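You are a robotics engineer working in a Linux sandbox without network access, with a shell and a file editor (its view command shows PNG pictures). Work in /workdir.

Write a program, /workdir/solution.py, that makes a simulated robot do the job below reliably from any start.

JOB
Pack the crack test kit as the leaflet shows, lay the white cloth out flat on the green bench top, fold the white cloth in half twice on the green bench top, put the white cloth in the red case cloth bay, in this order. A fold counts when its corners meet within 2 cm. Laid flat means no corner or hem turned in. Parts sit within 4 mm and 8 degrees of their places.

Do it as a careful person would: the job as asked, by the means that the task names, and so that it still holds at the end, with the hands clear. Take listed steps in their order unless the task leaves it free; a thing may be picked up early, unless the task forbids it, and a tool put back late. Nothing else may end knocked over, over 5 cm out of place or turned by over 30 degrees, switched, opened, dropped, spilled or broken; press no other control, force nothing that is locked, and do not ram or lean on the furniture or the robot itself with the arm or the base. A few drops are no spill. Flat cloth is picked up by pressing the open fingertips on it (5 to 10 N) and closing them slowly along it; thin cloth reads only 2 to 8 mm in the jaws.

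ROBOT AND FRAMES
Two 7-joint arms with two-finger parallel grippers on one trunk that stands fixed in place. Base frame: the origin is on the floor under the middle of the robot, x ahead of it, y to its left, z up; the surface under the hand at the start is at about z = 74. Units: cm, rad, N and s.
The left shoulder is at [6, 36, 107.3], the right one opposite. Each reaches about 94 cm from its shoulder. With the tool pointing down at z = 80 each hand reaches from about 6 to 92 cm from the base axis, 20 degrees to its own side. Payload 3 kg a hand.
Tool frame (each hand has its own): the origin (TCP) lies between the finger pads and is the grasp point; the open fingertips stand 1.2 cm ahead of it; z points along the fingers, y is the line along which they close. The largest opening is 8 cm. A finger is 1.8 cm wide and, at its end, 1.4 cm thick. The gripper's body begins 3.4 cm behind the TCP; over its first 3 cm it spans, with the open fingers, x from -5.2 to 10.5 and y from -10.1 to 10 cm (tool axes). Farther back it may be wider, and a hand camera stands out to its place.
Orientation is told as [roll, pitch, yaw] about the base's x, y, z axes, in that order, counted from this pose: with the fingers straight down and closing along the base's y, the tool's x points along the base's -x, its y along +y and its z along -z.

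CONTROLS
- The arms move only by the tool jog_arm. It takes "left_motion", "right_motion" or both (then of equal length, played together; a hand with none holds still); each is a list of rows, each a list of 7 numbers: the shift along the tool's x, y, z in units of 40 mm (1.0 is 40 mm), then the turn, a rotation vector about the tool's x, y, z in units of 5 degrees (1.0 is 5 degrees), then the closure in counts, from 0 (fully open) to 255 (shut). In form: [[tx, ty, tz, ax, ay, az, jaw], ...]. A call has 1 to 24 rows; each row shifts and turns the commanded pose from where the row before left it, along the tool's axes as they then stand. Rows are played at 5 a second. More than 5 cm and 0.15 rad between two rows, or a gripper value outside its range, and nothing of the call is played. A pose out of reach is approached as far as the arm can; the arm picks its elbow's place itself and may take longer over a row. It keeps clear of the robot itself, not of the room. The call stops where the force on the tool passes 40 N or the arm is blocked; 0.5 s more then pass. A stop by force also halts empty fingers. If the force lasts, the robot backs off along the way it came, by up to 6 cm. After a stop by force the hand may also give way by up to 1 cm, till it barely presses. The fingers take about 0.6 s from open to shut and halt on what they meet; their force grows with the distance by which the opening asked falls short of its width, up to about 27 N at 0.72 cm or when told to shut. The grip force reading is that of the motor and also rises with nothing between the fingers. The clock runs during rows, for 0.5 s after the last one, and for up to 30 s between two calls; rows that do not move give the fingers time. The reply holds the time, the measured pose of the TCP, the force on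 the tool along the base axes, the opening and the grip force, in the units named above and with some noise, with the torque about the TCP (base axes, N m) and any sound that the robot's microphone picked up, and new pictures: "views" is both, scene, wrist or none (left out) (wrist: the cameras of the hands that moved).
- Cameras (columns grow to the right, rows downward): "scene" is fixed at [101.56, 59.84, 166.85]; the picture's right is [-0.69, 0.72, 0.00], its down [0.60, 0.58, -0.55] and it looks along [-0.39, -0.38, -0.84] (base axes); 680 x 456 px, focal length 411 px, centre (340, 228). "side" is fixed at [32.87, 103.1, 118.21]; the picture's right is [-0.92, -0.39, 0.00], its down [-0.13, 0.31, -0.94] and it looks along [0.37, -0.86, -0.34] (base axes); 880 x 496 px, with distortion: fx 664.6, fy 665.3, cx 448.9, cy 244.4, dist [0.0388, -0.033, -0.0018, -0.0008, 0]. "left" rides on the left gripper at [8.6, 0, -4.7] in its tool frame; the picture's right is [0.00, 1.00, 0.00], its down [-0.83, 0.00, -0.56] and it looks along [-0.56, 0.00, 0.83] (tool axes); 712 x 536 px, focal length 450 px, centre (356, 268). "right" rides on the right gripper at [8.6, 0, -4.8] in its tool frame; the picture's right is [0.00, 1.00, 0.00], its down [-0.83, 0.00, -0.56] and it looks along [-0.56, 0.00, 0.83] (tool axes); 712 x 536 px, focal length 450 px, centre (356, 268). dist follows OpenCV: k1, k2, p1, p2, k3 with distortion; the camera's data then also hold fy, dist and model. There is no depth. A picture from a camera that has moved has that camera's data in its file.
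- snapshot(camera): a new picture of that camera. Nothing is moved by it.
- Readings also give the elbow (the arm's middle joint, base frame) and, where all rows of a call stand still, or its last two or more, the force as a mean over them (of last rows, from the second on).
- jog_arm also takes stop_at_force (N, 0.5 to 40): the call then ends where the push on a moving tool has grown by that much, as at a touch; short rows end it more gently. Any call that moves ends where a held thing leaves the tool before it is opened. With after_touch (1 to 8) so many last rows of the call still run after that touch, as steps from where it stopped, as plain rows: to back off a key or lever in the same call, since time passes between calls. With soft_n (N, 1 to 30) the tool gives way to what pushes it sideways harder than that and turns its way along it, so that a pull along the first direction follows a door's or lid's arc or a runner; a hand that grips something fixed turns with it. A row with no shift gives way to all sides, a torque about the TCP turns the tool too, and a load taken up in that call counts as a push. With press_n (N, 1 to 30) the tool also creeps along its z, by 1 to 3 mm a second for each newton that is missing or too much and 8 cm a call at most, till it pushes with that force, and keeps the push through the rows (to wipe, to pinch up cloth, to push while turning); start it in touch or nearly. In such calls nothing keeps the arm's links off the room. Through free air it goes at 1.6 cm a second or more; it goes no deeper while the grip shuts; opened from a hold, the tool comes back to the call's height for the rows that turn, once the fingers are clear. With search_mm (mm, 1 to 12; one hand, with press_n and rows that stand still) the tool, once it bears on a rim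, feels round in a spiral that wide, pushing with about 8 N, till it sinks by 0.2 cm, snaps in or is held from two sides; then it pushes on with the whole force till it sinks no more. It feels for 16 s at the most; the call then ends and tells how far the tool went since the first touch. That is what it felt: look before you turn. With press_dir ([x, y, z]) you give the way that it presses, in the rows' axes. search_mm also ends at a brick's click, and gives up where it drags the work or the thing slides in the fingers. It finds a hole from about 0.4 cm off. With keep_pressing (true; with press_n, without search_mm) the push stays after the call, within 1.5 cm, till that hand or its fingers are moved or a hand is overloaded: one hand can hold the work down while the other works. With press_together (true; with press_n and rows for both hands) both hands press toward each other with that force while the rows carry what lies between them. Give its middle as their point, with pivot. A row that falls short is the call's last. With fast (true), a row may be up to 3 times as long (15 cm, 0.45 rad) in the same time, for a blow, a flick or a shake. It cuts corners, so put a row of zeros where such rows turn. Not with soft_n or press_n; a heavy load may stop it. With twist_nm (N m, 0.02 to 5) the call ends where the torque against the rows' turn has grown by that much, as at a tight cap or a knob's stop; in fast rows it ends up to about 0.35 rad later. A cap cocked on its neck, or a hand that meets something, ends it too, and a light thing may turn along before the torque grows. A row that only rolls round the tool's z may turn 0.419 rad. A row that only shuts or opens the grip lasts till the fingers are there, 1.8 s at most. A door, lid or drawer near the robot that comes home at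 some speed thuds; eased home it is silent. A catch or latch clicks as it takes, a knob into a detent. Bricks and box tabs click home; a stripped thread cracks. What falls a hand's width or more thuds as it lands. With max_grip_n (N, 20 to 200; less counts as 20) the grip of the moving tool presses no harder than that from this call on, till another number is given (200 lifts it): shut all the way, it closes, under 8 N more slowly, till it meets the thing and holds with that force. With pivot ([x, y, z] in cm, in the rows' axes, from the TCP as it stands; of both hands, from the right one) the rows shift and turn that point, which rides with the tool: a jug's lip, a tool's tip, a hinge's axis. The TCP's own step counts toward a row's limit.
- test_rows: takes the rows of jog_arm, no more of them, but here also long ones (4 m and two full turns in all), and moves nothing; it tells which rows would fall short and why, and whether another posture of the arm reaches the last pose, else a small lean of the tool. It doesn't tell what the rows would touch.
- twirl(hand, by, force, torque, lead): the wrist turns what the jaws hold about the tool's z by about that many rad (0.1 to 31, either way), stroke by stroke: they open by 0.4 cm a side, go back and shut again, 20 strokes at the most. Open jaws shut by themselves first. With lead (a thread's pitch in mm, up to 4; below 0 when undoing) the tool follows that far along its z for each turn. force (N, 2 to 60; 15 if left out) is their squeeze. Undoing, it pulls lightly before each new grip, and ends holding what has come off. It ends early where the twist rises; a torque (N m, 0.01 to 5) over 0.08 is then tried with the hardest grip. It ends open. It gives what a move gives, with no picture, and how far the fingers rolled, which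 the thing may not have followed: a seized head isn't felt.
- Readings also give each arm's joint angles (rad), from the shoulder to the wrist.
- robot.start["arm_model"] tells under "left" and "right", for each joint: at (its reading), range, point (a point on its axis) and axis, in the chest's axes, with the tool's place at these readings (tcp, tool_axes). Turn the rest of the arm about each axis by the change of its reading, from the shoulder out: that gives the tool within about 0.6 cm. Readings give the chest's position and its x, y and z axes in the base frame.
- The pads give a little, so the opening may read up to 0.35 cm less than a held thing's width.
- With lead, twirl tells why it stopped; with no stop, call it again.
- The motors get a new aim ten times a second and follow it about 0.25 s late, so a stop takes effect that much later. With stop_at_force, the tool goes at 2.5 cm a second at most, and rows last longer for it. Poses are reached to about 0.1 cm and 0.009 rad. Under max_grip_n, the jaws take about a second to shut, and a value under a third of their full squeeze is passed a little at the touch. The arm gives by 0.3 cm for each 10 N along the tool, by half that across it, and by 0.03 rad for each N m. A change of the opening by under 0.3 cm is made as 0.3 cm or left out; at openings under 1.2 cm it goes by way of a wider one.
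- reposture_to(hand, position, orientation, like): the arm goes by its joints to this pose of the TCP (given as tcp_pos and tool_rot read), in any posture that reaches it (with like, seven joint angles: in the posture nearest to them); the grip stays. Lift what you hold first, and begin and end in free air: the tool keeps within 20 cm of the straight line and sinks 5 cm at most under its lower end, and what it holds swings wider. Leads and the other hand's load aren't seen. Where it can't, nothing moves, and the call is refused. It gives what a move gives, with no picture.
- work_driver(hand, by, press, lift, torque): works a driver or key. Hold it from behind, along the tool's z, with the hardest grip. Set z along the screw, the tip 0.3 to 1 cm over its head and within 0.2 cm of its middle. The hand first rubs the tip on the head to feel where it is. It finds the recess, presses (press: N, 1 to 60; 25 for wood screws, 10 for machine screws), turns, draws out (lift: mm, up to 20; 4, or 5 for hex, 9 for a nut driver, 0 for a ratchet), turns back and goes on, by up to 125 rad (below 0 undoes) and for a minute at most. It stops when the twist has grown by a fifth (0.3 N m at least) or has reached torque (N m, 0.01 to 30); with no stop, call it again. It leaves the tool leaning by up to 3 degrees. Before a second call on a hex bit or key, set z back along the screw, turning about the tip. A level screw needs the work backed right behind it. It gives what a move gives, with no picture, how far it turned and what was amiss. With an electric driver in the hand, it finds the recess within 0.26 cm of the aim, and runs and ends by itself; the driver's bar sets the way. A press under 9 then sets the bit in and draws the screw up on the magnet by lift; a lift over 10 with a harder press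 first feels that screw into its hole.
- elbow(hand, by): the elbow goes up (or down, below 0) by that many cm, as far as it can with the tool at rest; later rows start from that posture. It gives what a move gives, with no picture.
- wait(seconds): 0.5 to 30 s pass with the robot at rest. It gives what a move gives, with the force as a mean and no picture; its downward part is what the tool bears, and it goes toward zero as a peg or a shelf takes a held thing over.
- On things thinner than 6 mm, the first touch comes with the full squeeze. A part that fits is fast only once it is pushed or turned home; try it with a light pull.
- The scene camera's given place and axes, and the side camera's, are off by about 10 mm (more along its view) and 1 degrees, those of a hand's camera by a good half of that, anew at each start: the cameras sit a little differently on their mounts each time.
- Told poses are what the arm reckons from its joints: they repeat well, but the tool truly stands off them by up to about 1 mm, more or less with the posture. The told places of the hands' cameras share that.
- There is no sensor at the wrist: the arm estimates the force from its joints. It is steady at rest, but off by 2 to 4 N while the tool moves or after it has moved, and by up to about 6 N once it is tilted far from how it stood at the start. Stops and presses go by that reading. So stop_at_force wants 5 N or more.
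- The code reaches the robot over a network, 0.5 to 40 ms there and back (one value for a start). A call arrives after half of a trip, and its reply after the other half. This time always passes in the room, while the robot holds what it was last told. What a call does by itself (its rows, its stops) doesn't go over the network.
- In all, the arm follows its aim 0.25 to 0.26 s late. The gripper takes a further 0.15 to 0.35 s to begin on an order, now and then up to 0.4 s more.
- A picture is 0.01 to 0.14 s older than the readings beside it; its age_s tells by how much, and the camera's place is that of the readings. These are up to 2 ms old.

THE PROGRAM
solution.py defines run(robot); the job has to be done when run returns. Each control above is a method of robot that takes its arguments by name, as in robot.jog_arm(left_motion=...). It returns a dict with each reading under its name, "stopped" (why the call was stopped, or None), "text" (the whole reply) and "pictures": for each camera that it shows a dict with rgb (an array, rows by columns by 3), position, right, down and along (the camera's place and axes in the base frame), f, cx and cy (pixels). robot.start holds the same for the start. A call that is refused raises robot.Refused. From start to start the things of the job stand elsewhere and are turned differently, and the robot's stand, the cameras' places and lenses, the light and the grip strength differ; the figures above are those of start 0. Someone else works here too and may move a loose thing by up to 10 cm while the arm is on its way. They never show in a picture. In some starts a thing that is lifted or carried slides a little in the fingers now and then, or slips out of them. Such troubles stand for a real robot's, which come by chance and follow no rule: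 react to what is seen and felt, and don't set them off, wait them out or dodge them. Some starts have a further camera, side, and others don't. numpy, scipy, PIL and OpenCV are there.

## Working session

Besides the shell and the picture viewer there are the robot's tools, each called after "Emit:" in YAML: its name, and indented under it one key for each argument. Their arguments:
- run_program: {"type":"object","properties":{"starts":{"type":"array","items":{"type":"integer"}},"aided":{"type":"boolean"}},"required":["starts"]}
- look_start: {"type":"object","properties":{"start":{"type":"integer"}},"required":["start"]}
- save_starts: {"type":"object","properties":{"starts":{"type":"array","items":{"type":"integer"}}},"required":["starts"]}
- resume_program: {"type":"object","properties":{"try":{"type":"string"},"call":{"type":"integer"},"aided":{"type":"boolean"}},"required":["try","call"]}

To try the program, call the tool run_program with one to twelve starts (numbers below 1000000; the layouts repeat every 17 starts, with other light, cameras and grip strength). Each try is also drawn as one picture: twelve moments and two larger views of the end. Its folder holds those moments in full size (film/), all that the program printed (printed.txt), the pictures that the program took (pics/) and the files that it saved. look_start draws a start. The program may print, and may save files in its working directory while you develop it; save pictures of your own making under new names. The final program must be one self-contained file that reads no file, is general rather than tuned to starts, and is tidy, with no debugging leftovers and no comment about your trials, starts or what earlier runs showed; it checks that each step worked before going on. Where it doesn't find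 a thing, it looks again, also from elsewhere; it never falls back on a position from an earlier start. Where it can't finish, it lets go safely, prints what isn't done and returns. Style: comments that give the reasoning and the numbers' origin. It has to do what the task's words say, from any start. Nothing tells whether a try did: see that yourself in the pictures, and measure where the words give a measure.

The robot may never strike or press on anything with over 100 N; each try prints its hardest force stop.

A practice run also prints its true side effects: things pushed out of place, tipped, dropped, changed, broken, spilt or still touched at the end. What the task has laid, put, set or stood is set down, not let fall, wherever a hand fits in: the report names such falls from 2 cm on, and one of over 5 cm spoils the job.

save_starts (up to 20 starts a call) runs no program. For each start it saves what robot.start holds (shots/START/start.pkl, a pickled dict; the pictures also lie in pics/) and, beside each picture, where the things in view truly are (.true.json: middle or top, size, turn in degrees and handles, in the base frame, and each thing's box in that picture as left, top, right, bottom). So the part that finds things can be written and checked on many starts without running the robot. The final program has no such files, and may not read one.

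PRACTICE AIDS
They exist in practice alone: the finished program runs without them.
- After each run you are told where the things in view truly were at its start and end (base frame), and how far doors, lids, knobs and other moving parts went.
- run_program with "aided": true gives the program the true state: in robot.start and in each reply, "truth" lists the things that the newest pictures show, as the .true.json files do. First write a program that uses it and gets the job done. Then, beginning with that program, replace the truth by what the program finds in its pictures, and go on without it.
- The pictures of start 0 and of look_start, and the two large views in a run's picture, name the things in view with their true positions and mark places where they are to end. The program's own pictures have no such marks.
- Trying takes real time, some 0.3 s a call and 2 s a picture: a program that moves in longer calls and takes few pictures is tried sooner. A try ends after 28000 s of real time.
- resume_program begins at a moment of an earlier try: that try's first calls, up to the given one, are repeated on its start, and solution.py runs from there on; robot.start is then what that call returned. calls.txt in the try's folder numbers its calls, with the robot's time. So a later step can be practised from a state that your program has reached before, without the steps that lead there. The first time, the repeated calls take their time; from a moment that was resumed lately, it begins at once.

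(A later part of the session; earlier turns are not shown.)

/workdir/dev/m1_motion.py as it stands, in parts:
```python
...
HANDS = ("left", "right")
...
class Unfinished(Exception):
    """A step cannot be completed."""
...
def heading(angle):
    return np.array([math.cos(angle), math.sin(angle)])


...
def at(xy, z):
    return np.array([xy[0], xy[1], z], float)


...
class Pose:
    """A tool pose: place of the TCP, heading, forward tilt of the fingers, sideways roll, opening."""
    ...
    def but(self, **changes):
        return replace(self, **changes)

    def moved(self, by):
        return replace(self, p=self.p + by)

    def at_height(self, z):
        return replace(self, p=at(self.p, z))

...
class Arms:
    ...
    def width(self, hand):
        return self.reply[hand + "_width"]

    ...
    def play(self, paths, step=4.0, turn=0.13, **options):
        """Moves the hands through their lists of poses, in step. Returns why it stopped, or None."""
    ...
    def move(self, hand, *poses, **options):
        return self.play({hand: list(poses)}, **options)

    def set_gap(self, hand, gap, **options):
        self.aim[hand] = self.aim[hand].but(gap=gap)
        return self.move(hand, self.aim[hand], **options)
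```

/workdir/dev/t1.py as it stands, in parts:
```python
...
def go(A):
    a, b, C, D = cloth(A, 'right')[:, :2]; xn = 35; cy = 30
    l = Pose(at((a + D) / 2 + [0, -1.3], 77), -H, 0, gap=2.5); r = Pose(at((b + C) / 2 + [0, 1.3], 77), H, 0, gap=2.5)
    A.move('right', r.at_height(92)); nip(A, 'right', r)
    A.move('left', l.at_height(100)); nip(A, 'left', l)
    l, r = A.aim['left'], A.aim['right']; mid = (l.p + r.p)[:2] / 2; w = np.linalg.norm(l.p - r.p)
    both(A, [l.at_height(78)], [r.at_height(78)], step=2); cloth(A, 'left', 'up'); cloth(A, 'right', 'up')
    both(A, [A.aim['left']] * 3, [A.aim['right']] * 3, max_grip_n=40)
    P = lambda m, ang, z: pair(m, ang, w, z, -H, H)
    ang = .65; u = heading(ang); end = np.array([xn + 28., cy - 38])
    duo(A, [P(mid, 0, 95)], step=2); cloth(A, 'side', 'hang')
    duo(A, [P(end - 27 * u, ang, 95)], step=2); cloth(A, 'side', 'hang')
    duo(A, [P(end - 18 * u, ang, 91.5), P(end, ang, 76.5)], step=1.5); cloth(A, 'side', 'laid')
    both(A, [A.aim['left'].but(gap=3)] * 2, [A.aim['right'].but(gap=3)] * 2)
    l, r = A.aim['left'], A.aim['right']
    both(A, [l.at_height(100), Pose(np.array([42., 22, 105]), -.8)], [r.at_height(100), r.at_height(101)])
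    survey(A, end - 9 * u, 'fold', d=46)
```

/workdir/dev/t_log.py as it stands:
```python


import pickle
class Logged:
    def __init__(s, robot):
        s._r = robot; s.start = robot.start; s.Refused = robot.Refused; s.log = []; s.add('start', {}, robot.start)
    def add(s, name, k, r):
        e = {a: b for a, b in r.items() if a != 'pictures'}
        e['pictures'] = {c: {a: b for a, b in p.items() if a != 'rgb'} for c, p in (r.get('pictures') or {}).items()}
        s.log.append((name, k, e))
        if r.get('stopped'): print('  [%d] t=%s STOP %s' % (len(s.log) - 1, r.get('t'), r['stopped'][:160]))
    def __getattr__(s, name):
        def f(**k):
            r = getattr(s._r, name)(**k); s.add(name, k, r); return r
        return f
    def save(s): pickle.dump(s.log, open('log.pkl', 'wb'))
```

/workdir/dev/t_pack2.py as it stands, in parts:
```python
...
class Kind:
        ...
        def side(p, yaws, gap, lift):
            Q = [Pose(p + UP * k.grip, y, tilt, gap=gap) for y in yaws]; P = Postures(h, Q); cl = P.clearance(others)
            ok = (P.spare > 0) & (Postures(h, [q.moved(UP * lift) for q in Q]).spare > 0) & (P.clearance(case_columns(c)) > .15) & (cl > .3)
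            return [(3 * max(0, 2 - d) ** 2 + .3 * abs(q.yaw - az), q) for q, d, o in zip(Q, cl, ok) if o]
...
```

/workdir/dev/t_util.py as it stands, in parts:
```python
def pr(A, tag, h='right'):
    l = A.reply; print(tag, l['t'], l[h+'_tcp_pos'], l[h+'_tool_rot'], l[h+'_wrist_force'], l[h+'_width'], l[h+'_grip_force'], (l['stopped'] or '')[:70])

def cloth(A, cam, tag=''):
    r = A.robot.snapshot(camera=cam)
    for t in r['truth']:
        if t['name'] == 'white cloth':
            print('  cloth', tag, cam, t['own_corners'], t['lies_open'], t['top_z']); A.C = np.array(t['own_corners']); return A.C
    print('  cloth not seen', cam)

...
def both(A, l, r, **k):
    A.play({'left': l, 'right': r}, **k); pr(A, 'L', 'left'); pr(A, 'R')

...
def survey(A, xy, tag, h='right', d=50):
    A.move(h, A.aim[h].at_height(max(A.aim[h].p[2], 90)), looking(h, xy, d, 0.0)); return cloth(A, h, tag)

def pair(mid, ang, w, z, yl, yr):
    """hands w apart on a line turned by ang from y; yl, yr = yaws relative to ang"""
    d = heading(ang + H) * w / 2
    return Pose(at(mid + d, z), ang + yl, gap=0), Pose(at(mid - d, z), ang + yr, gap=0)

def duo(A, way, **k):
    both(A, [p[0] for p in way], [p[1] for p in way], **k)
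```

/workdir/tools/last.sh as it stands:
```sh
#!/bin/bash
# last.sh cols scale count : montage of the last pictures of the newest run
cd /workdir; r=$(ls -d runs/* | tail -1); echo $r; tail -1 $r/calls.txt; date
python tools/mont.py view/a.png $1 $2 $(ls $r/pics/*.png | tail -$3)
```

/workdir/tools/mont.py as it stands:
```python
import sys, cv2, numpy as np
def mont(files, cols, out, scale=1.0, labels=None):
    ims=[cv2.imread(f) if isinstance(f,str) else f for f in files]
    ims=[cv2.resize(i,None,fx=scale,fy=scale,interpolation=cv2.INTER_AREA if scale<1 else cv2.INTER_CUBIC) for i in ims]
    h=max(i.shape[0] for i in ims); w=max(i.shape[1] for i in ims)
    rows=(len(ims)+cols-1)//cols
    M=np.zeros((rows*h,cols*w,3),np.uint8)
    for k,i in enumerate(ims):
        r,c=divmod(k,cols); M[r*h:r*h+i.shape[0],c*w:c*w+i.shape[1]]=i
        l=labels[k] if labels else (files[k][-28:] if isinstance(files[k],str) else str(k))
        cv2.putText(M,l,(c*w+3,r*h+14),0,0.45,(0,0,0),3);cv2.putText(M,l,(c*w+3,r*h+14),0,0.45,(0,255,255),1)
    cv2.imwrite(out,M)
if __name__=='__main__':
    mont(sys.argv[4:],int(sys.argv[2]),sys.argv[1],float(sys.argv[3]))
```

View /workdir/view/a.png

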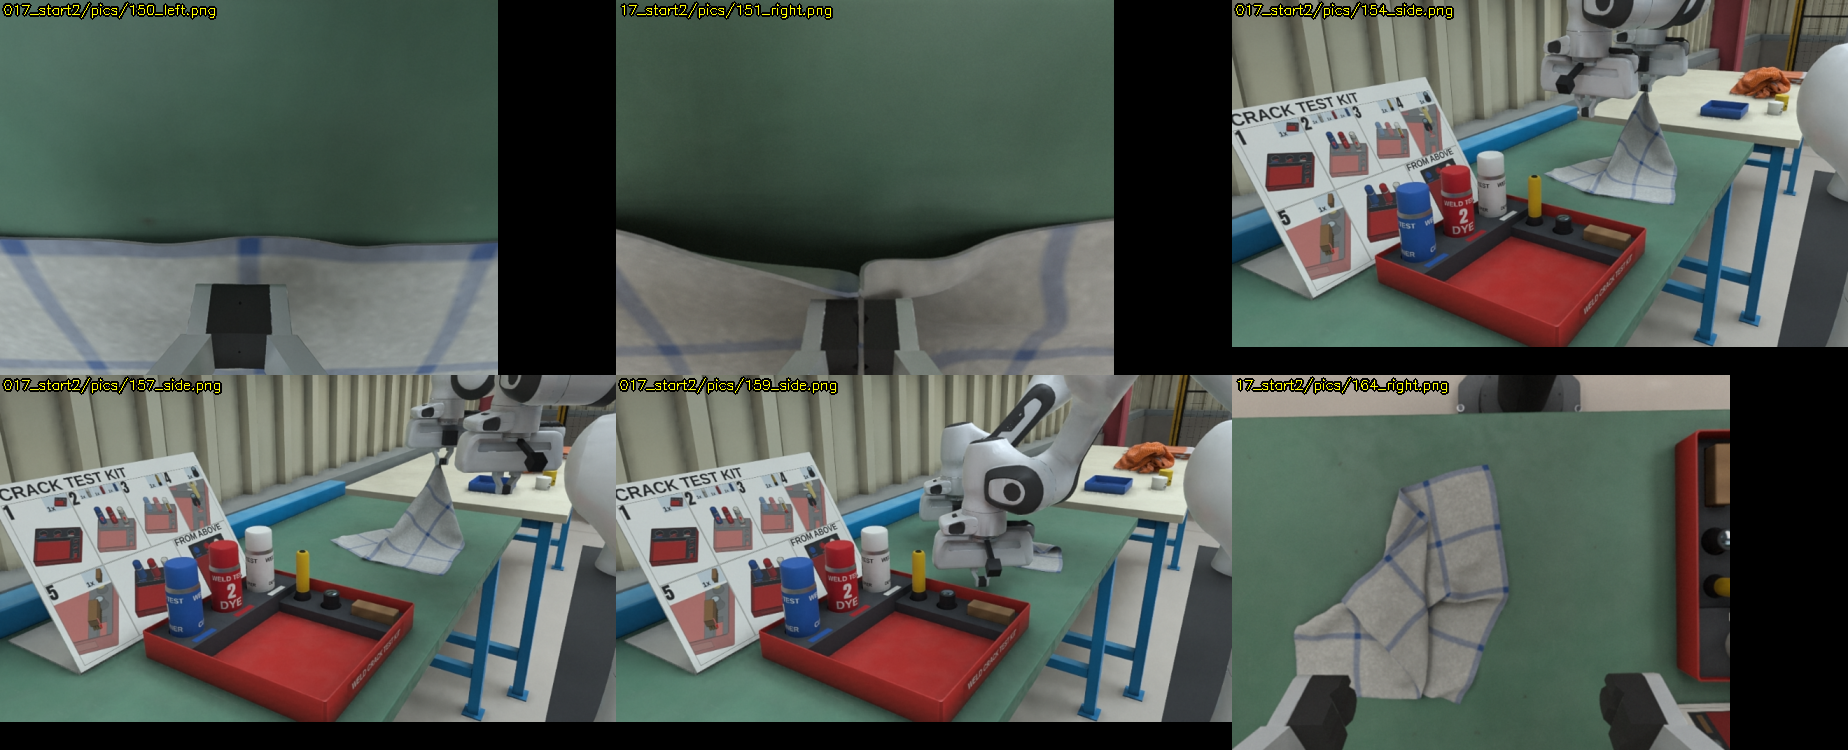

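```bash
cd /workdir && cat >> dev/t_util.py <<'E'

def nip2(A, G, press=7):
    A.play({h: [g.at_height(max(80, min(A.aim[h].p[2], 92))), g.at_height(77.5)] for h, g in G.items()})
    A.play({h: [g.at_height(75.6)] for h, g in G.items()}, step=.7)
    seq = lambda g: [g, g, g] + [g.but(gap=w) for w in np.arange(g.gap - .5, 1.3, -.5)] + [g.but(gap=0)] * 3
    A.play({h: seq(A.aim[h]) for h in G}, press_n=press)
    A.play({h: [A.aim[h].at_height(77.2)] for h in G}, step=1)
    for h in G: pr(A, 'nip', h)
    return [h for h in G if A.width(h) < .08]

def grab2(A, f, press=7):
    todo = list(HANDS)
    for i in range(3):
        G = f(); todo = nip2(A, {h: G[h] for h in todo}, press)
        if not todo: return
        A.play({h: [A.aim[h].at_height(84).but(gap=3)] for h in todo}); cloth(A, todo[0], 'retry')
    raise Unfinished()
E
python - <<'E'
s=open('/workdir/dev/t1.py').read()
a=s.index("    l = Pose(at((a + D)"); b=s.index("    P = lambda")
s=s[:a]+"""    def f():
        a, b, C, D = A.C[:, :2]
        return dict(left=Pose(at((a + D) / 2 + [0, -1.6], 77), -H, 0, gap=3), right=Pose(at((b + C) / 2 + [0, 1.6], 77), H, 0, gap=3))
    A.play({h: [g.at_height(100)] for h, g in f().items()}); grab2(A, f)
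    l, r = A.aim['left'], A.aim['right']; mid = (l.p + r.p)[:2] / 2; w = np.linalg.norm(l.p - r.p)
    cloth(A, 'left', 'up'); cloth(A, 'right', 'up')
"""+s[b:]
open('/workdir/dev/t1.py','w').write(s)
E
cat dev/m1_motion.py dev/m2_room.py dev/t_log.py dev/t_util.py dev/t1.py > solution.py
```

```text
(no output)
```

Emit:
resume_program:
  try: "014_start2"
  call: 110
  aided: true

```text
start 2: the program ran to its end; ended at 246 s after 24 calls; force stops 0; side effects: none; picture: runs/018_start2/film.png
truly, at the start (base frame, cm): blue cleaner can middle [62.7, -0.9, 81.5], turned 39.0 degrees; red dye can middle [53.6, 5.8, 81.5], turned -50.0 degrees; white developer can middle [44.2, 0.7, 81.5], turned -156.0 degrees; inspection torch middle [71.4, 9.2, 79.6], turned 99.0 degrees; stand magnifier middle [55.2, -7.4, 76.3], turned -77.0 degrees; brass block brush middle [42.8, -10.8, 76.0], turned -20.0 degrees; white cloth middle [60.1, -25.0, 74.6], its own corners [[48.9, -22.8, 74.2], [40.4, -38.3, 74.1], [73.2, -30.1, 74.1], [80.2, -10.2, 74.1]], 54% lying open; green bench top top [65.5, 0.0, 74.0], turned -90.0 degrees; red case cloth bay top [50.9, 33.8, 74.4], turned -90.0 degrees; red case middle [55.5, 30.0, 76.4], turned -90.0 degrees; test kit leaflet middle [86.1, 32.7, 87.3], turned -89.0 degrees
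truly, at the end (base frame, cm): blue cleaner can middle [67.4, 40.4, 81.9], turned 62.0 degrees; red dye can middle [67.4, 30.9, 81.9], turned -28.0 degrees; white developer can middle [67.4, 21.4, 81.9], turned -134.0 degrees; inspection torch middle [59.6, 18.5, 80.0], turned 122.0 degrees; stand magnifier middle [53.3, 18.7, 76.7], turned -54.0 degrees; brass block brush middle [44.7, 18.7, 76.4], turned -90.0 degrees; white cloth middle [56.5, -12.4, 74.3], its own corners [[39.2, -2.2, 74.8], [61.8, -31.8, 74.4], [60.0, -32.6, 74.1], [38.3, -2.2, 74.4]], 51% lying open; green bench top top [65.5, 0.0, 74.0], turned -90.0 degrees; red case cloth bay top [50.9, 33.9, 74.4], turned -90.0 degrees; red case middle [55.5, 30.0, 76.4], turned -90.0 degrees
  cloth  right [[38.9, 3.2, 74.1], [39.4, -33.7, 74.1], [75.8, -32.8, 75.1], [75.6, 3.6, 74.1]] 0.98 75.1
  [6] t=215.2 STOP stopped in row 2 (right hand): the held thing left the tool; the commanded pose is now the measured one
nip 215.2 [57.27, 1.85, 76.82] [0.002, -0.002, -1.569] [0.3, -0.9, 1.1] 0.0 10.2 stopped in row 2 (right hand): the held thing left the tool; the comma
nip 215.2 [57.43, -31.76, 76.56] [0.005, -0.002, 1.571] [-3.0, -0.5, 0.5] 0.0 0.0 stopped in row 2 (right hand): the held thing left the tool; the comma
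  cloth retry left [[39.2, 3.4, 74.1], [40.0, -33.7, 74.1], [74.4, -33.4, 74.8], [74.8, 3.7, 74.1]] 0.95 75.4
nip 223.8 [57.07, 1.94, 76.78] [0.003, -0.007, -1.567] [0.5, -2.0, 0.0] 0.23 20.5 
nip 223.8 [56.98, -32.01, 76.84] [0.007, 0.0, 1.573] [-0.9, 1.0, -0.5] 0.25 19.6 
  cloth up left [[42.1, 3.9, 74.1], [41.4, -33.6, 74.1], [74.5, -33.3, 74.7], [73.6, 4.1, 74.1]] 0.89 76.7
  cloth up right [[42.1, 3.9, 74.1], [41.4, -33.6, 74.1], [74.5, -33.3, 74.7], [73.6, 4.1, 74.1]] 0.89 76.7
L 226.4 [57.03, 1.97, 95.05] [0.003, -0.007, -1.567] [-0.1, -3.4, 1.3] 0.23 20.0 
R 226.4 [57.09, -32.03, 95.04] [0.009, 0.0, 1.573] [-0.6, 0.2, 0.2] 0.25 19.7 
  cloth hang side [[55.2, 3.5, 78.1], [55.6, -33.6, 78.0], [56.4, -32.6, 75.9], [55.9, 3.4, 76.9]] 0.09 94.9
L 230.0 [31.29, -10.8, 95.0] [-0.003, -0.007, -0.925] [1.4, -0.9, 0.2] 0.21 20.2 
R 230.0 [51.81, -37.96, 94.99] [0.003, -0.003, 2.217] [-2.1, 1.8, -0.9] 0.25 19.5 
  cloth hang side [[27.9, -11.5, 78.2], [52.4, -39.5, 77.9], [52.2, -38.8, 75.7], [28.4, -12.5, 77.0]] 0.11 94.9
L 235.9 [52.74, 5.4, 76.43] [-0.005, -0.005, -0.925] [0.3, -1.0, 2.5] 0.21 20.1 
R 235.9 [73.26, -21.55, 76.46] [0.003, -0.003, 2.217] [-1.5, 0.8, 1.6] 0.25 19.5 
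  cloth laid side [[39.9, -2.3, 74.9], [62.3, -32.3, 74.4], [60.5, -33.0, 74.1], [38.6, -2.4, 74.9]] 0.5 76.3
L 237.4 [52.68, 5.4, 76.42] [0.0, -0.005, -0.918] [-1.3, -0.5, 1.1] 3.0 0.1 
R 237.4 [73.26, -21.55, 76.46] [0.003, -0.003, 2.217] [-1.5, -0.2, 0.4] 3.06 0.1 
L 241.1 [42.07, 21.92, 104.86] [0.0, -0.005, -0.803] [-0.7, 0.2, 2.1] 8.0 0.1 
R 241.1 [73.42, -21.73, 100.98] [0.003, -0.003, 2.217] [-0.6, -0.4, 1.2] 3.06 0.1 
  cloth fold right [[39.2, -2.2, 74.8], [61.8, -31.8, 74.4], [60.0, -32.6, 74.1], [38.3, -2.2, 74.4]] 0.51 76.2
```

```bash
cd /workdir && bash tools/last.sh 3 0.7 6
```

```text
runs/018_start2
134 245.5 s snapshot
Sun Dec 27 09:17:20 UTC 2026
```

View /workdir/view/a.png

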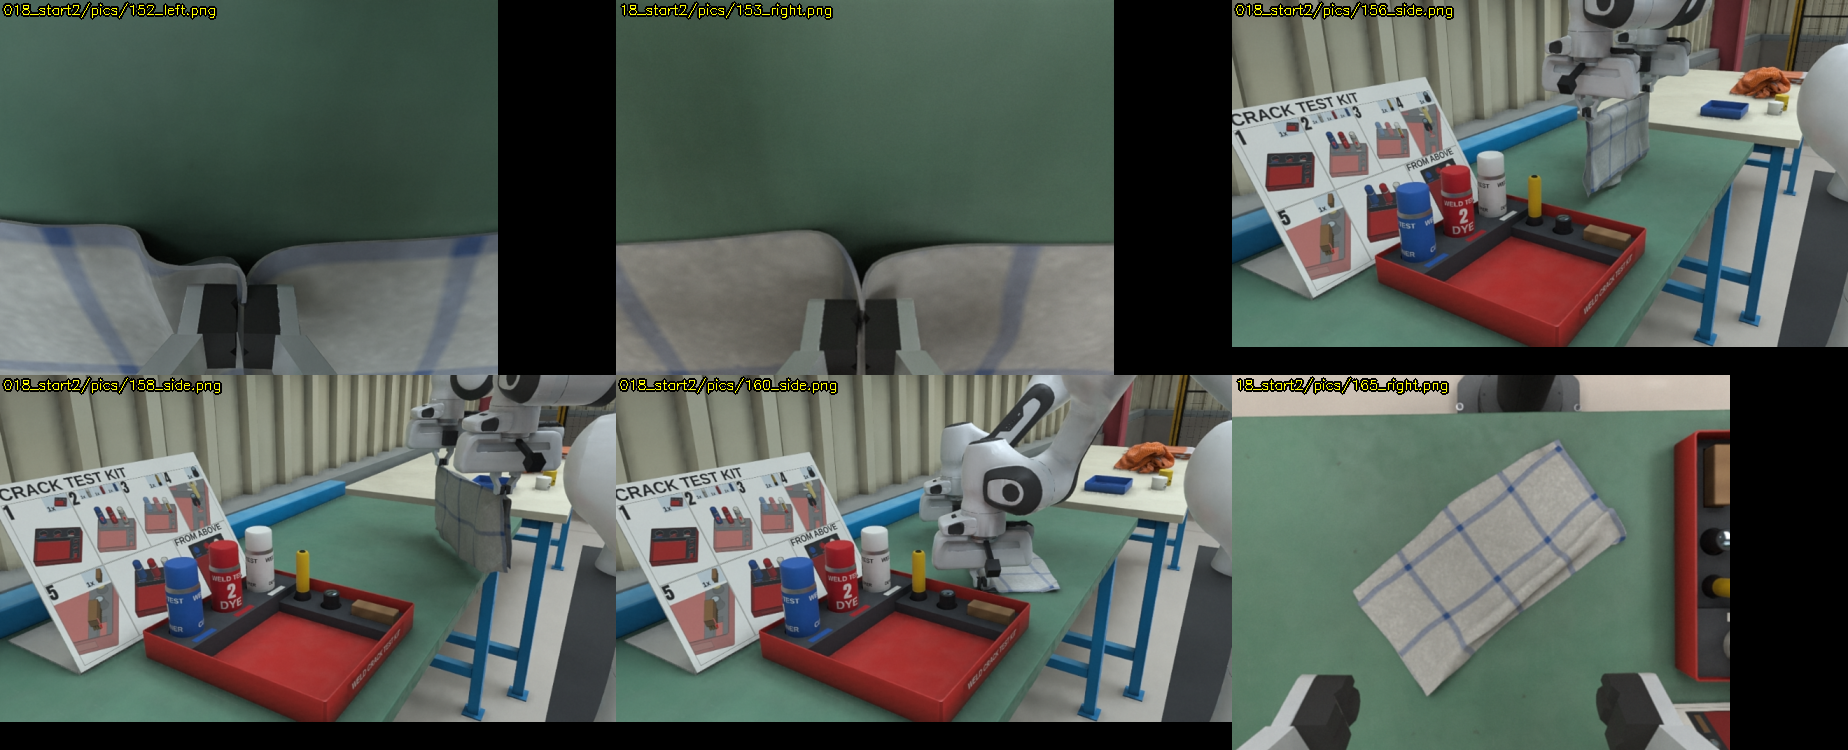

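```bash
cd /workdir && cp dev/t1.py dev/e_fold1.py && cat > dev/t1.py <<'E'

def run(robot):
    robot = Logged(robot)
    try: go(Arms(robot))
    finally: robot.save()

def go(A):
    h = 'right'; ang = .65; u = heading(ang); v = heading(ang + H)
    def rub(n, by, inset, gap=0.):
        a, b, C, D = A.C[:, :2]
        g = Pose(at(b + inset[0] * u + inset[1] * v, 80), ang, gap=gap)
        A.move(h, g.at_height(min(A.aim[h].p[2], 90)), g, g.at_height(76)); A.move(h, g.at_height(75.7), step=.3); g = A.aim[h]; pr(A, 'above')
        if n: A.move(h, g, g, g, g, g.moved(at(by * u, 0)), step=.4, press_n=n)
        else: A.move(h, g.at_height(75.55), g.at_height(75.55).moved(at(by * u, 0)), step=.4)
        pr(A, 'rub'); A.move(h, A.aim[h].at_height(86)); c = cloth(A, h); print('   B-C %.2f %.2f' % ((c[1, :2] - c[2, :2]) @ u, (c[1, :2] - c[2, :2]) @ v))
    cloth(A, h)
    rub(0, -1.5, (5, 3)); rub(2, -1.5, (5, 3)); rub(7, -1.5, (5, 3)); rub(3, -1.5, (15, 3)); rub(3, 1.5, (15, 3))
    survey(A, A.C[:, :2].mean(0) + 9 * u, 'end', d=46)
E
cat dev/m1_motion.py dev/m2_room.py dev/t_log.py dev/t_util.py dev/t1.py > solution.py
```

```text
(no output)
```

Emit:
resume_program:
  try: "018_start2"
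  call: 134
  aided: true

```text
start 2: the program ran to its end; ended at 277 s after 28 calls; force stops 0; side effects: none; picture: runs/019_start2/film.png
truly, at the start (base frame, cm): blue cleaner can middle [62.7, -0.9, 81.5], turned 39.0 degrees; red dye can middle [53.6, 5.8, 81.5], turned -50.0 degrees; white developer can middle [44.2, 0.7, 81.5], turned -156.0 degrees; inspection torch middle [71.4, 9.2, 79.6], turned 99.0 degrees; stand magnifier middle [55.2, -7.4, 76.3], turned -77.0 degrees; brass block brush middle [42.8, -10.8, 76.0], turned -20.0 degrees; white cloth middle [60.1, -25.0, 74.6], its own corners [[48.9, -22.8, 74.2], [40.4, -38.3, 74.1], [73.2, -30.1, 74.1], [80.2, -10.2, 74.1]], 54% lying open; green bench top top [65.5, 0.0, 74.0], turned -90.0 degrees; red case cloth bay top [50.9, 33.8, 74.4], turned -90.0 degrees; red case middle [55.5, 30.0, 76.4], turned -90.0 degrees; test kit leaflet middle [86.1, 32.7, 87.3], turned -89.0 degrees
truly, at the end (base frame, cm): blue cleaner can middle [67.4, 40.4, 81.9], turned 62.0 degrees; red dye can middle [67.4, 30.9, 81.9], turned -28.0 degrees; white developer can middle [67.4, 21.4, 81.9], turned -134.0 degrees; inspection torch middle [59.6, 18.5, 80.0], turned 122.0 degrees; stand magnifier middle [53.3, 18.7, 76.7], turned -54.0 degrees; brass block brush middle [44.7, 18.7, 76.4], turned -90.0 degrees; white cloth middle [56.6, -13.5, 74.3], its own corners [[40.1, -2.1, 74.9], [60.7, -33.4, 74.3], [58.8, -33.9, 74.1], [39.0, -2.1, 74.7]], 51% lying open; green bench top top [65.5, 0.0, 74.0], turned -90.0 degrees; red case cloth bay top [50.9, 33.9, 74.4], turned -90.0 degrees; red case middle [55.5, 30.0, 76.4], turned -90.0 degrees
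  cloth  right [[39.2, -2.2, 74.8], [61.8, -31.8, 74.4], [60.0, -32.6, 74.1], [38.3, -2.2, 74.4]] 0.51 76.2
above 249.9 [63.97, -26.29, 75.71] [0.002, 0.002, 0.655] [-1.0, -1.2, 0.8] 0.0 15.9 
rub 251.5 [62.82, -27.18, 75.54] [0.002, 0.0, 0.655] [0.2, -0.4, 1.1] 0.0 15.5 
  cloth  right [[39.3, -2.1, 74.8], [60.4, -32.4, 74.4], [58.6, -33.0, 74.1], [38.3, -2.1, 74.4]] 0.51 76.2
   B-C 1.80 -0.61
above 254.7 [62.55, -26.86, 75.72] [0.002, 0.002, 0.655] [-0.7, -0.1, 1.6] 0.0 15.8 
rub 256.8 [61.37, -27.81, 75.53] [0.002, 0.0, 0.655] [-1.3, 0.3, 0.6] 0.0 15.6 
  cloth  right [[39.3, -2.0, 74.8], [60.1, -32.7, 74.3], [58.3, -33.2, 74.1], [38.3, -1.9, 74.5]] 0.51 76.2
   B-C 1.74 -0.69
above 260.0 [62.27, -27.29, 75.75] [0.002, 0.002, 0.655] [-1.4, -1.7, 1.9] 0.0 15.3 
rub 262.1 [61.25, -28.14, 75.49] [-0.002, -0.003, 0.655] [0.9, 2.2, 5.7] 0.0 15.5 
  cloth  right [[39.5, -1.7, 74.8], [59.0, -33.4, 74.3], [57.1, -33.9, 74.1], [38.5, -1.6, 74.5]] 0.51 76.2
   B-C 1.82 -0.75
above 265.8 [69.08, -21.84, 75.74] [0.005, 0.003, 0.655] [-2.4, -0.2, 1.6] 0.0 15.4 
rub 267.9 [67.93, -22.82, 75.47] [0.004, 0.002, 0.655] [-0.9, 1.0, 2.8] 0.0 16.0 
  cloth  right [[39.6, -1.6, 74.9], [58.6, -33.5, 74.4], [56.8, -33.9, 74.1], [38.6, -1.5, 74.6]] 0.51 76.0
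   B-C 1.68 -0.77
above 271.2 [68.7, -22.03, 75.72] [0.005, 0.003, 0.655] [-0.1, 0.0, 2.4] 0.0 15.8 
rub 273.3 [69.96, -21.15, 75.5] [0.005, 0.003, 0.655] [-1.5, -0.8, 1.2] 0.0 15.6 
  cloth  right [[40.1, -2.1, 74.9], [60.7, -33.4, 74.3], [58.8, -33.9, 74.1], [39.0, -2.1, 74.7]] 0.51 76.1
   B-C 1.82 -0.75
  cloth end right [[40.1, -2.1, 74.9], [60.7, -33.4, 74.3], [58.8, -33.9, 74.1], [39.0, -2.1, 74.7]] 0.51 76.1
```

```bash
cd /workdir && bash tools/last.sh 3 0.6 6
```

```text
runs/019_start2
162 277.0 s snapshot
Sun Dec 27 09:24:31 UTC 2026
```

View /workdir/view/a.png

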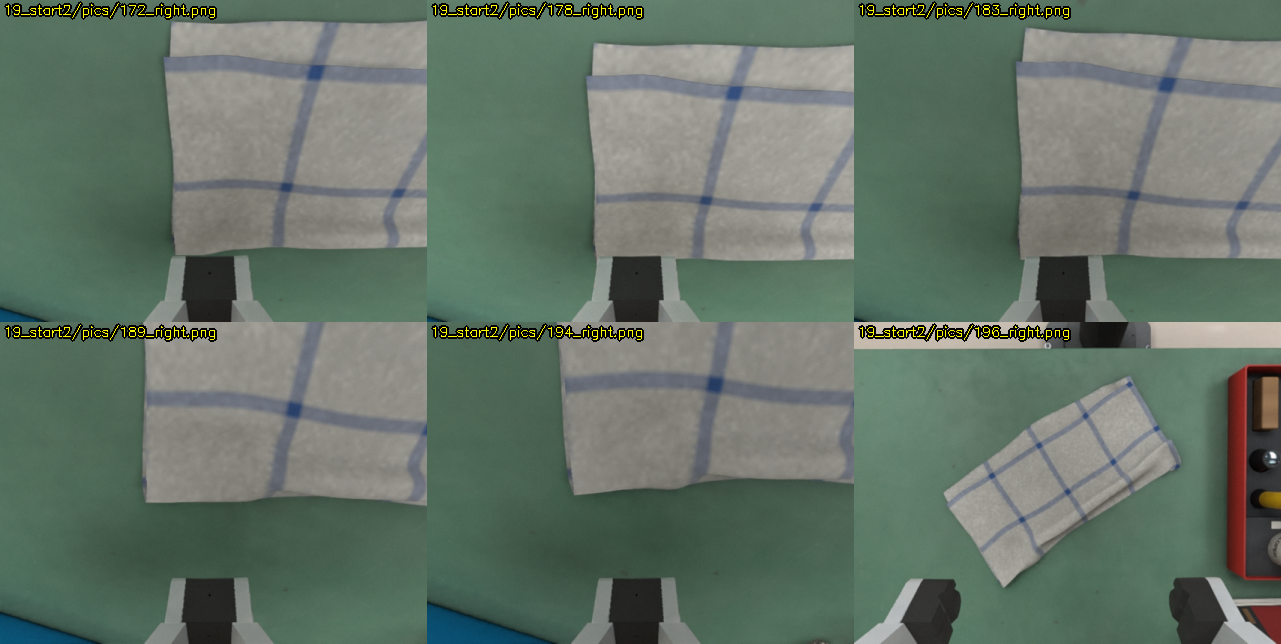

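```bash
cd /workdir && cat > dev/t1.py <<'E'

def run(robot):
    robot = Logged(robot)
    try: go(Arms(robot))
    finally: robot.save()

def go(A):
    ang = .65; u = heading(ang); xn = 35; cy = 30; cloth(A, 'right')
    def f():
        a, b, C, D = A.C[:, :2]; m = (a + b) / 2
        return dict(left=Pose(at(m + 15.3 * u, 77), ang - math.pi, 0, gap=4), right=Pose(at(m + 1.4 * u, 77), ang, 0, gap=4))
    A.move('right', f()['right'].at_height(100), f()['right'].at_height(90)); A.move('left', f()['left'].at_height(100), f()['left'].at_height(90)); grab2(A, f, 10)
    l, r = A.aim['left'], A.aim['right']; mid = (l.p + r.p)[:2] / 2; w = np.linalg.norm(l.p - r.p)
    cloth(A, 'left', 'up'); cloth(A, 'right', 'up')
    P = lambda m, a, z: pair(m, a, w, z, -H, H)
    a2 = 0.; u2 = heading(a2); end = np.array([xn + 28., cy - 38])
    duo(A, [P(mid, ang - H, 94.5)], step=2); cloth(A, 'side', 'hang')
    duo(A, [P(end - 26 * u2, a2, 94.5)], step=2); cloth(A, 'side', 'hang')
    duo(A, [P(end - 18 * u2, a2, 91.5), P(end, a2, 76.2)], step=1.5); cloth(A, 'side', 'laid')
    both(A, [A.aim['left'].but(gap=3)] * 2, [A.aim['right'].but(gap=3)] * 2)
    l, r = A.aim['left'], A.aim['right']
    both(A, [l.at_height(100), Pose(np.array([42., 22, 105]), -.8)], [r.at_height(100), r.at_height(101)])
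    survey(A, end - 9 * u2, 'fold', d=40)
    A.move('right', Pose(np.array([45., -45, 108])))
    h = 'left'; g = Pose(at(A.C[:, :2].mean(0) * [1, 0] + [15, end[1]], 77), -H, gap=3)
    A.move(h, g.at_height(95)); nip2(A, {h: g}, 8); g = A.aim[h]
    A.move(h, g.moved([-6, 0, 8]), step=1.5); cloth(A, 'side', 'half')
    A.move(h, g.moved([-12, 0, 18]), g.moved([-22, 0, 18]), step=1.5); cloth(A, 'side', 'hang'); cloth(A, 'scene')
    A.move(h, g.moved([-15, 0, 14.5]), g.moved([3, 0, -.5]), step=1.5); A.set_gap(h, 3); A.move(h, A.aim[h].at_height(100))
    survey(A, end - 6 * u2, 'again', h, d=40)
E
cat dev/m1_motion.py dev/m2_room.py dev/t_log.py dev/t_util.py dev/t1.py > solution.py
```

```text
(no output)
```

Emit:
resume_program:
  try: "018_start2"
  call: 134
  aided: true

```text
start 2: the program ran to its end; ended at 335 s after 41 calls; force stops 0; side effects: none; picture: runs/020_start2/film.png
truly, at the start (base frame, cm): blue cleaner can middle [62.7, -0.9, 81.5], turned 39.0 degrees; red dye can middle [53.6, 5.8, 81.5], turned -50.0 degrees; white developer can middle [44.2, 0.7, 81.5], turned -156.0 degrees; inspection torch middle [71.4, 9.2, 79.6], turned 99.0 degrees; stand magnifier middle [55.2, -7.4, 76.3], turned -77.0 degrees; brass block brush middle [42.8, -10.8, 76.0], turned -20.0 degrees; white cloth middle [60.1, -25.0, 74.6], its own corners [[48.9, -22.8, 74.2], [40.4, -38.3, 74.1], [73.2, -30.1, 74.1], [80.2, -10.2, 74.1]], 54% lying open; green bench top top [65.5, 0.0, 74.0], turned -90.0 degrees; red case cloth bay top [50.9, 33.8, 74.4], turned -90.0 degrees; red case middle [55.5, 30.0, 76.4], turned -90.0 degrees; test kit leaflet middle [86.1, 32.7, 87.3], turned -89.0 degrees
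truly, at the end (base frame, cm): blue cleaner can middle [67.4, 40.4, 81.9], turned 62.0 degrees; red dye can middle [67.4, 30.9, 81.9], turned -28.0 degrees; white developer can middle [67.4, 21.4, 81.9], turned -134.0 degrees; inspection torch middle [59.6, 18.5, 80.0], turned 122.0 degrees; stand magnifier middle [53.3, 18.7, 76.7], turned -54.0 degrees; brass block brush middle [44.7, 18.7, 76.4], turned -90.0 degrees; white cloth middle [55.1, -8.9, 74.5], its own corners [[46.1, -17.2, 74.7], [47.1, -14.8, 74.1], [46.2, -17.7, 74.4], [45.7, -19.1, 74.5]], 28% lying open; green bench top top [65.5, 0.0, 74.0], turned -90.0 degrees; red case cloth bay top [50.9, 33.9, 74.4], turned -90.0 degrees
0.3, 0.8] 0.0 15.6 
nip 267.9 [51.53, -16.08, 76.61] [0.0, 0.003, 0.649] [-0.9, 0.1, 0.5] 0.67 5.1 
  cloth retry left [[39.1, -4.5, 74.8], [60.9, -30.8, 74.4], [59.3, -31.7, 74.1], [38.2, -4.6, 74.3]] 0.47 77.0
nip 281.2 [62.16, -8.38, 76.43] [-0.005, -0.004, -2.487] [-1.2, -0.2, 1.3] 0.21 20.0 
  cloth up left [[39.4, -4.5, 74.8], [61.7, -30.0, 74.4], [60.1, -31.0, 74.1], [38.4, -4.6, 74.3]] 0.45 77.7
  cloth up right [[39.4, -4.4, 74.8], [61.7, -30.0, 74.4], [60.1, -31.0, 74.1], [38.4, -4.6, 74.3]] 0.45 77.7
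L 283.8 [62.16, -8.18, 94.6] [-0.005, -0.004, -2.487] [-0.1, 0.0, 0.1] 0.21 19.9 
R 283.8 [51.68, -16.22, 94.51] [0.0, 0.003, 0.649] [-0.7, -1.3, -0.1] 0.67 4.7 
  cloth hang side [[50.9, -14.6, 76.5], [53.0, -17.2, 75.8], [51.5, -19.3, 75.6], [48.8, -15.6, 75.5]] 0.1 95.8
L 287.0 [36.96, -1.47, 94.64] [-0.005, 0.0, -1.567] [-0.1, -0.7, 1.6] 0.21 20.0 
R 287.0 [37.06, -14.62, 94.51] [0.0, -0.002, 1.571] [0.1, 0.1, 1.9] 0.65 4.2 
  cloth hang side [[34.8, -14.5, 76.5], [37.2, -14.1, 75.7], [38.4, -16.5, 75.5], [35.1, -16.7, 75.5]] 0.09 95.7
L 292.0 [62.83, -1.41, 76.32] [-0.003, 0.0, -1.569] [0.2, -0.5, 4.9] 0.23 19.8 
R 292.0 [62.93, -14.52, 76.22] [0.004, -0.002, 1.569] [0.6, -1.3, 4.6] 0.72 5.8 
  cloth laid side [[46.0, -17.1, 74.7], [47.0, -14.7, 74.1], [46.1, -17.6, 74.4], [45.6, -19.1, 74.5]] 0.27 78.1
L 293.3 [62.85, -1.4, 76.24] [-0.003, 0.0, -1.569] [-0.5, -0.4, 1.9] 3.02 0.1 
R 293.3 [62.88, -14.56, 76.09] [0.004, -0.002, 1.569] [0.1, -1.4, 1.2] 3.02 0.1 
L 296.8 [41.78, 21.88, 105.09] [-0.003, -0.012, -0.796] [1.3, 0.3, 0.6] 8.0 0.1 
R 296.8 [62.99, -14.59, 100.85] [0.004, -0.002, 1.569] [-0.6, -1.7, 2.0] 3.02 0.1 
  cloth fold right [[45.9, -17.3, 74.7], [46.9, -14.8, 74.1], [46.0, -17.7, 74.4], [45.5, -19.2, 74.5]] 0.28 78.0
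  [31] t=317.9 STOP stopped in row 2 (left hand): the held thing left the tool; the commanded pose is now the measured one
nip 317.9 [61.09, -7.73, 76.58] [0.0, -0.003, -1.565] [0.6, -0.8, -0.1] 0.0 15.4 stopped in row 2 (left hand): the held thing left the tool; the comman
  cloth half side [[46.0, -17.2, 74.7], [47.1, -14.8, 74.1], [46.2, -17.7, 74.4], [45.7, -19.1, 74.5]] 0.28 77.6
  cloth hang side [[46.0, -17.2, 74.7], [47.1, -14.8, 74.1], [46.2, -17.7, 74.4], [45.7, -19.1, 74.5]] 0.28 77.6
  cloth  scene [[46.0, -17.2, 74.7], [47.1, -14.8, 74.1], [46.2, -17.7, 74.4], [45.7, -19.1, 74.5]] 0.28 77.6
  cloth again left [[46.1, -17.2, 74.7], [47.1, -14.8, 74.1], [46.2, -17.7, 74.4], [45.7, -19.1, 74.5]] 0.28 77.6
```

```bash
cd /workdir && bash tools/last.sh 3 0.65 9
```

```text
runs/020_start2
175 335.4 s snapshot
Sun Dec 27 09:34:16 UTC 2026
```

View /workdir/view/a.png

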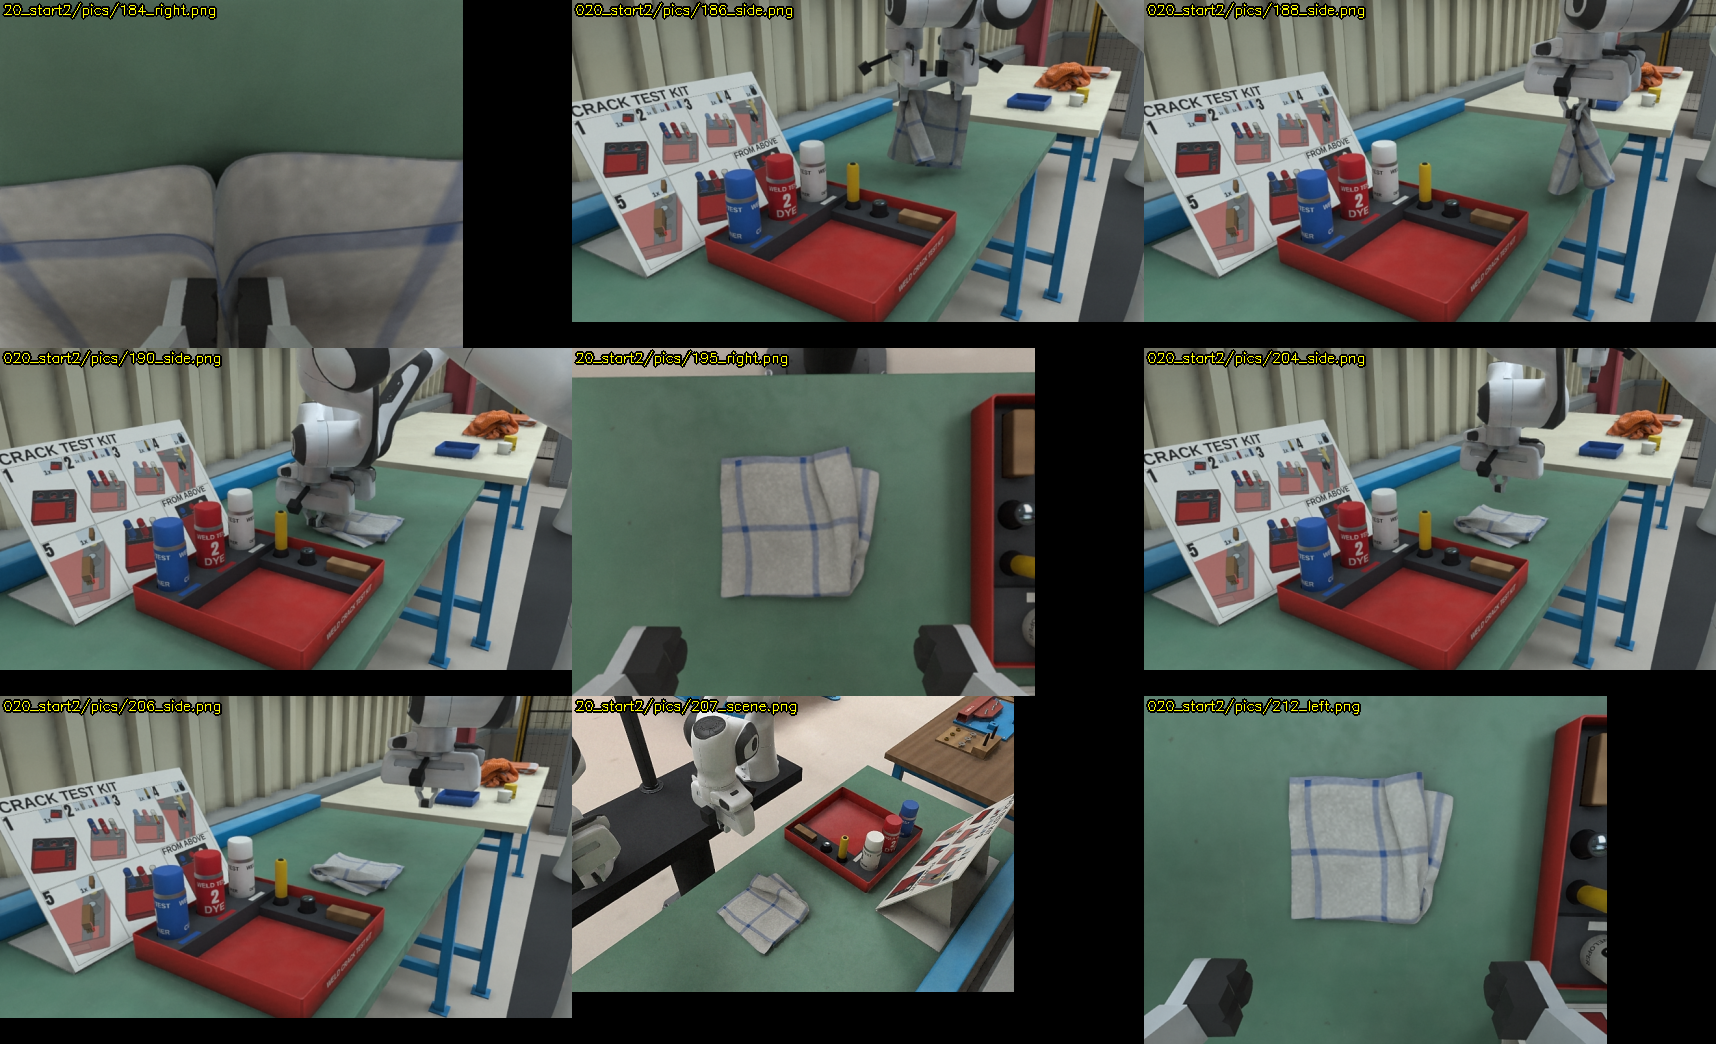

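```bash
cd /workdir
cat > dev/t1.py <<'E'

def run(robot):
    robot = Logged(robot)
    try: go(Arms(robot))
    finally: robot.save()

def xfold(A, xn, ym, lower, lead=3.2, side=(1.6, 1.6)):
    l, r = A.aim['left'], A.aim['right']; w = np.linalg.norm(l.p - r.p)
    P = lambda x, z: pair(np.array([xn + x, ym]), 0, w, z, -H, H)
    duo(A, [P(4, 100), P(-4, 113)], step=3); cloth(A, 'side', 'hang')
    duo(A, [P(-4, 105), P(11, 103), P(30, 85)], step=2); cloth(A, 'side', 'far')
    c = A.C[lower, :2]; x = c[:, 0].mean() - xn + lead
    duo(A, [P(24, 86), P(x + 9, 82), P(x + 3, 79)], step=1.5); cloth(A, 'left', 'near'); cloth(A, 'right')
    c = A.C[lower, :2]; l, r = A.aim['left'], A.aim['right']; dy = c[:, 1].mean() + (side[1] - side[0]) / 2 - ym
    both(A, [l.but(p=np.array([c[0, 0] + lead, l.p[1] + dy, 77]))], [r.but(p=np.array([c[1, 0] + lead, r.p[1] + dy, 77]))], step=1); cloth(A, 'left', 'over'); cloth(A, 'right')
    both(A, [A.aim['left'].but(gap=5)] * 2, [A.aim['right'].but(gap=5)] * 2); cloth(A, 'left', 'open'); cloth(A, 'right')
    l, r = A.aim['left'], A.aim['right']
    both(A, [l.at_height(100), Pose(np.array([42., 22, 105]), -.8)], [r.at_height(100), r.at_height(101)])
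    survey(A, (xn + 14, ym), 'fold', d=44)

def go(A):
    cloth(A, 'right'); xn = 35; cy = 30
    def f():
        a, b, C, D = A.C[:, :2]
        return dict(left=Pose(at(a + [2.2, -1.3], 77), -H, 0, gap=3), right=Pose(at(b + [2.2, 1.3], 77), H, 0, gap=3))
    A.play({h: [g.at_height(100)] for h, g in f().items()}); grab2(A, f, 9)
    xfold(A, xn, -15, [3, 2])
E
cat dev/m1_motion.py dev/m2_room.py dev/t_log.py dev/t_util.py dev/t1.py > solution.py
```

```text
(no output)
```

Emit:
resume_program:
  try: "014_start2"
  call: 110
  aided: true

```text
start 2: the program crashed; ended at 234 s after 20 calls; force stops 0; side effects: kit cloth is still touched; picture: runs/021_start2/film.png
truly, at the start (base frame, cm): blue cleaner can middle [62.7, -0.9, 81.5], turned 39.0 degrees; red dye can middle [53.6, 5.8, 81.5], turned -50.0 degrees; white developer can middle [44.2, 0.7, 81.5], turned -156.0 degrees; inspection torch middle [71.4, 9.2, 79.6], turned 99.0 degrees; stand magnifier middle [55.2, -7.4, 76.3], turned -77.0 degrees; brass block brush middle [42.8, -10.8, 76.0], turned -20.0 degrees; white cloth middle [60.1, -25.0, 74.6], its own corners [[48.9, -22.8, 74.2], [40.4, -38.3, 74.1], [73.2, -30.1, 74.1], [80.2, -10.2, 74.1]], 54% lying open; green bench top top [65.5, 0.0, 74.0], turned -90.0 degrees; red case cloth bay top [50.9, 33.8, 74.4], turned -90.0 degrees; red case middle [55.5, 30.0, 76.4], turned -90.0 degrees; test kit leaflet middle [86.1, 32.7, 87.3], turned -89.0 degrees
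truly, at the end (base frame, cm): blue cleaner can middle [67.4, 40.4, 81.9], turned 62.0 degrees; red dye can middle [67.4, 30.9, 81.9], turned -28.0 degrees; white developer can middle [67.4, 21.4, 81.9], turned -134.0 degrees; inspection torch middle [59.6, 18.5, 80.0], turned 122.0 degrees; stand magnifier middle [53.3, 18.7, 76.7], turned -54.0 degrees; brass block brush middle [44.7, 18.7, 76.4], turned -90.0 degrees; white cloth middle [56.5, -14.8, 74.1], its own corners [[36.5, 3.1, 74.1], [40.7, -32.7, 74.2], [75.4, -32.2, 74.9], [73.1, 4.8, 74.1]], 97% lying open; green bench top top [65.5, 0.0, 74.0], turned -90.0 degrees; red case cloth bay top [50.9, 33.9, 74.4], turned -90.0 degrees; red case middle [55.5, 30.0, 76.4], turned -90.0 degrees
  cloth  right [[38.9, 3.2, 74.1], [39.4, -33.7, 74.1], [75.8, -32.8, 75.1], [75.6, 3.6, 74.1]] 0.98 75.1
nip 212.6 [41.16, 1.89, 76.8] [0.003, -0.003, -1.572] [0.0, -0.6, 0.0] 0.0 15.8 
nip 212.6 [41.55, -32.51, 76.63] [0.001, 0.0, 1.567] [-0.1, 0.7, 2.0] 0.21 4.1 
  cloth retry left [[37.9, 3.2, 74.1], [40.7, -32.7, 74.2], [75.8, -32.9, 74.9], [74.7, 4.1, 74.1]] 0.98 76.3
nip 224.7 [40.05, 1.95, 76.62] [0.001, -0.004, -1.573] [-0.1, -1.3, 1.5] 0.0 10.1 
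  cloth retry left [[37.3, 3.2, 74.1], [40.7, -32.8, 74.2], [75.6, -32.6, 74.9], [73.8, 4.4, 74.1]] 0.98 76.2
nip 232.6 [39.46, 1.9, 76.88] [0.0, 0.0, -1.569] [-0.4, 0.3, 0.8] 0.0 12.2 
  cloth retry left [[36.5, 3.1, 74.1], [40.7, -32.7, 74.2], [75.4, -32.2, 74.9], [73.1, 4.8, 74.1]] 0.97 76.3
Traceback (most recent call last):
  File "solution.py", line 367, in run
    try: go(Arms(robot))
         ~~^^^^^^^^^^^^^
  File "solution.py", line 389, in go
    A.play({h: [g.at_height(100)] for h, g in f().items()}); grab2(A, f, 9)
                                                             ~~~~~^^^^^^^^^
  File "solution.py", line 363, in grab2
    raise Unfinished()
<run_path>.Unfinished
```

```bash
cd /workdir && bash tools/last.sh 3 0.65 9
```

```text
runs/021_start2
130 234.1 s snapshot
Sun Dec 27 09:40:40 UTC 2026
```

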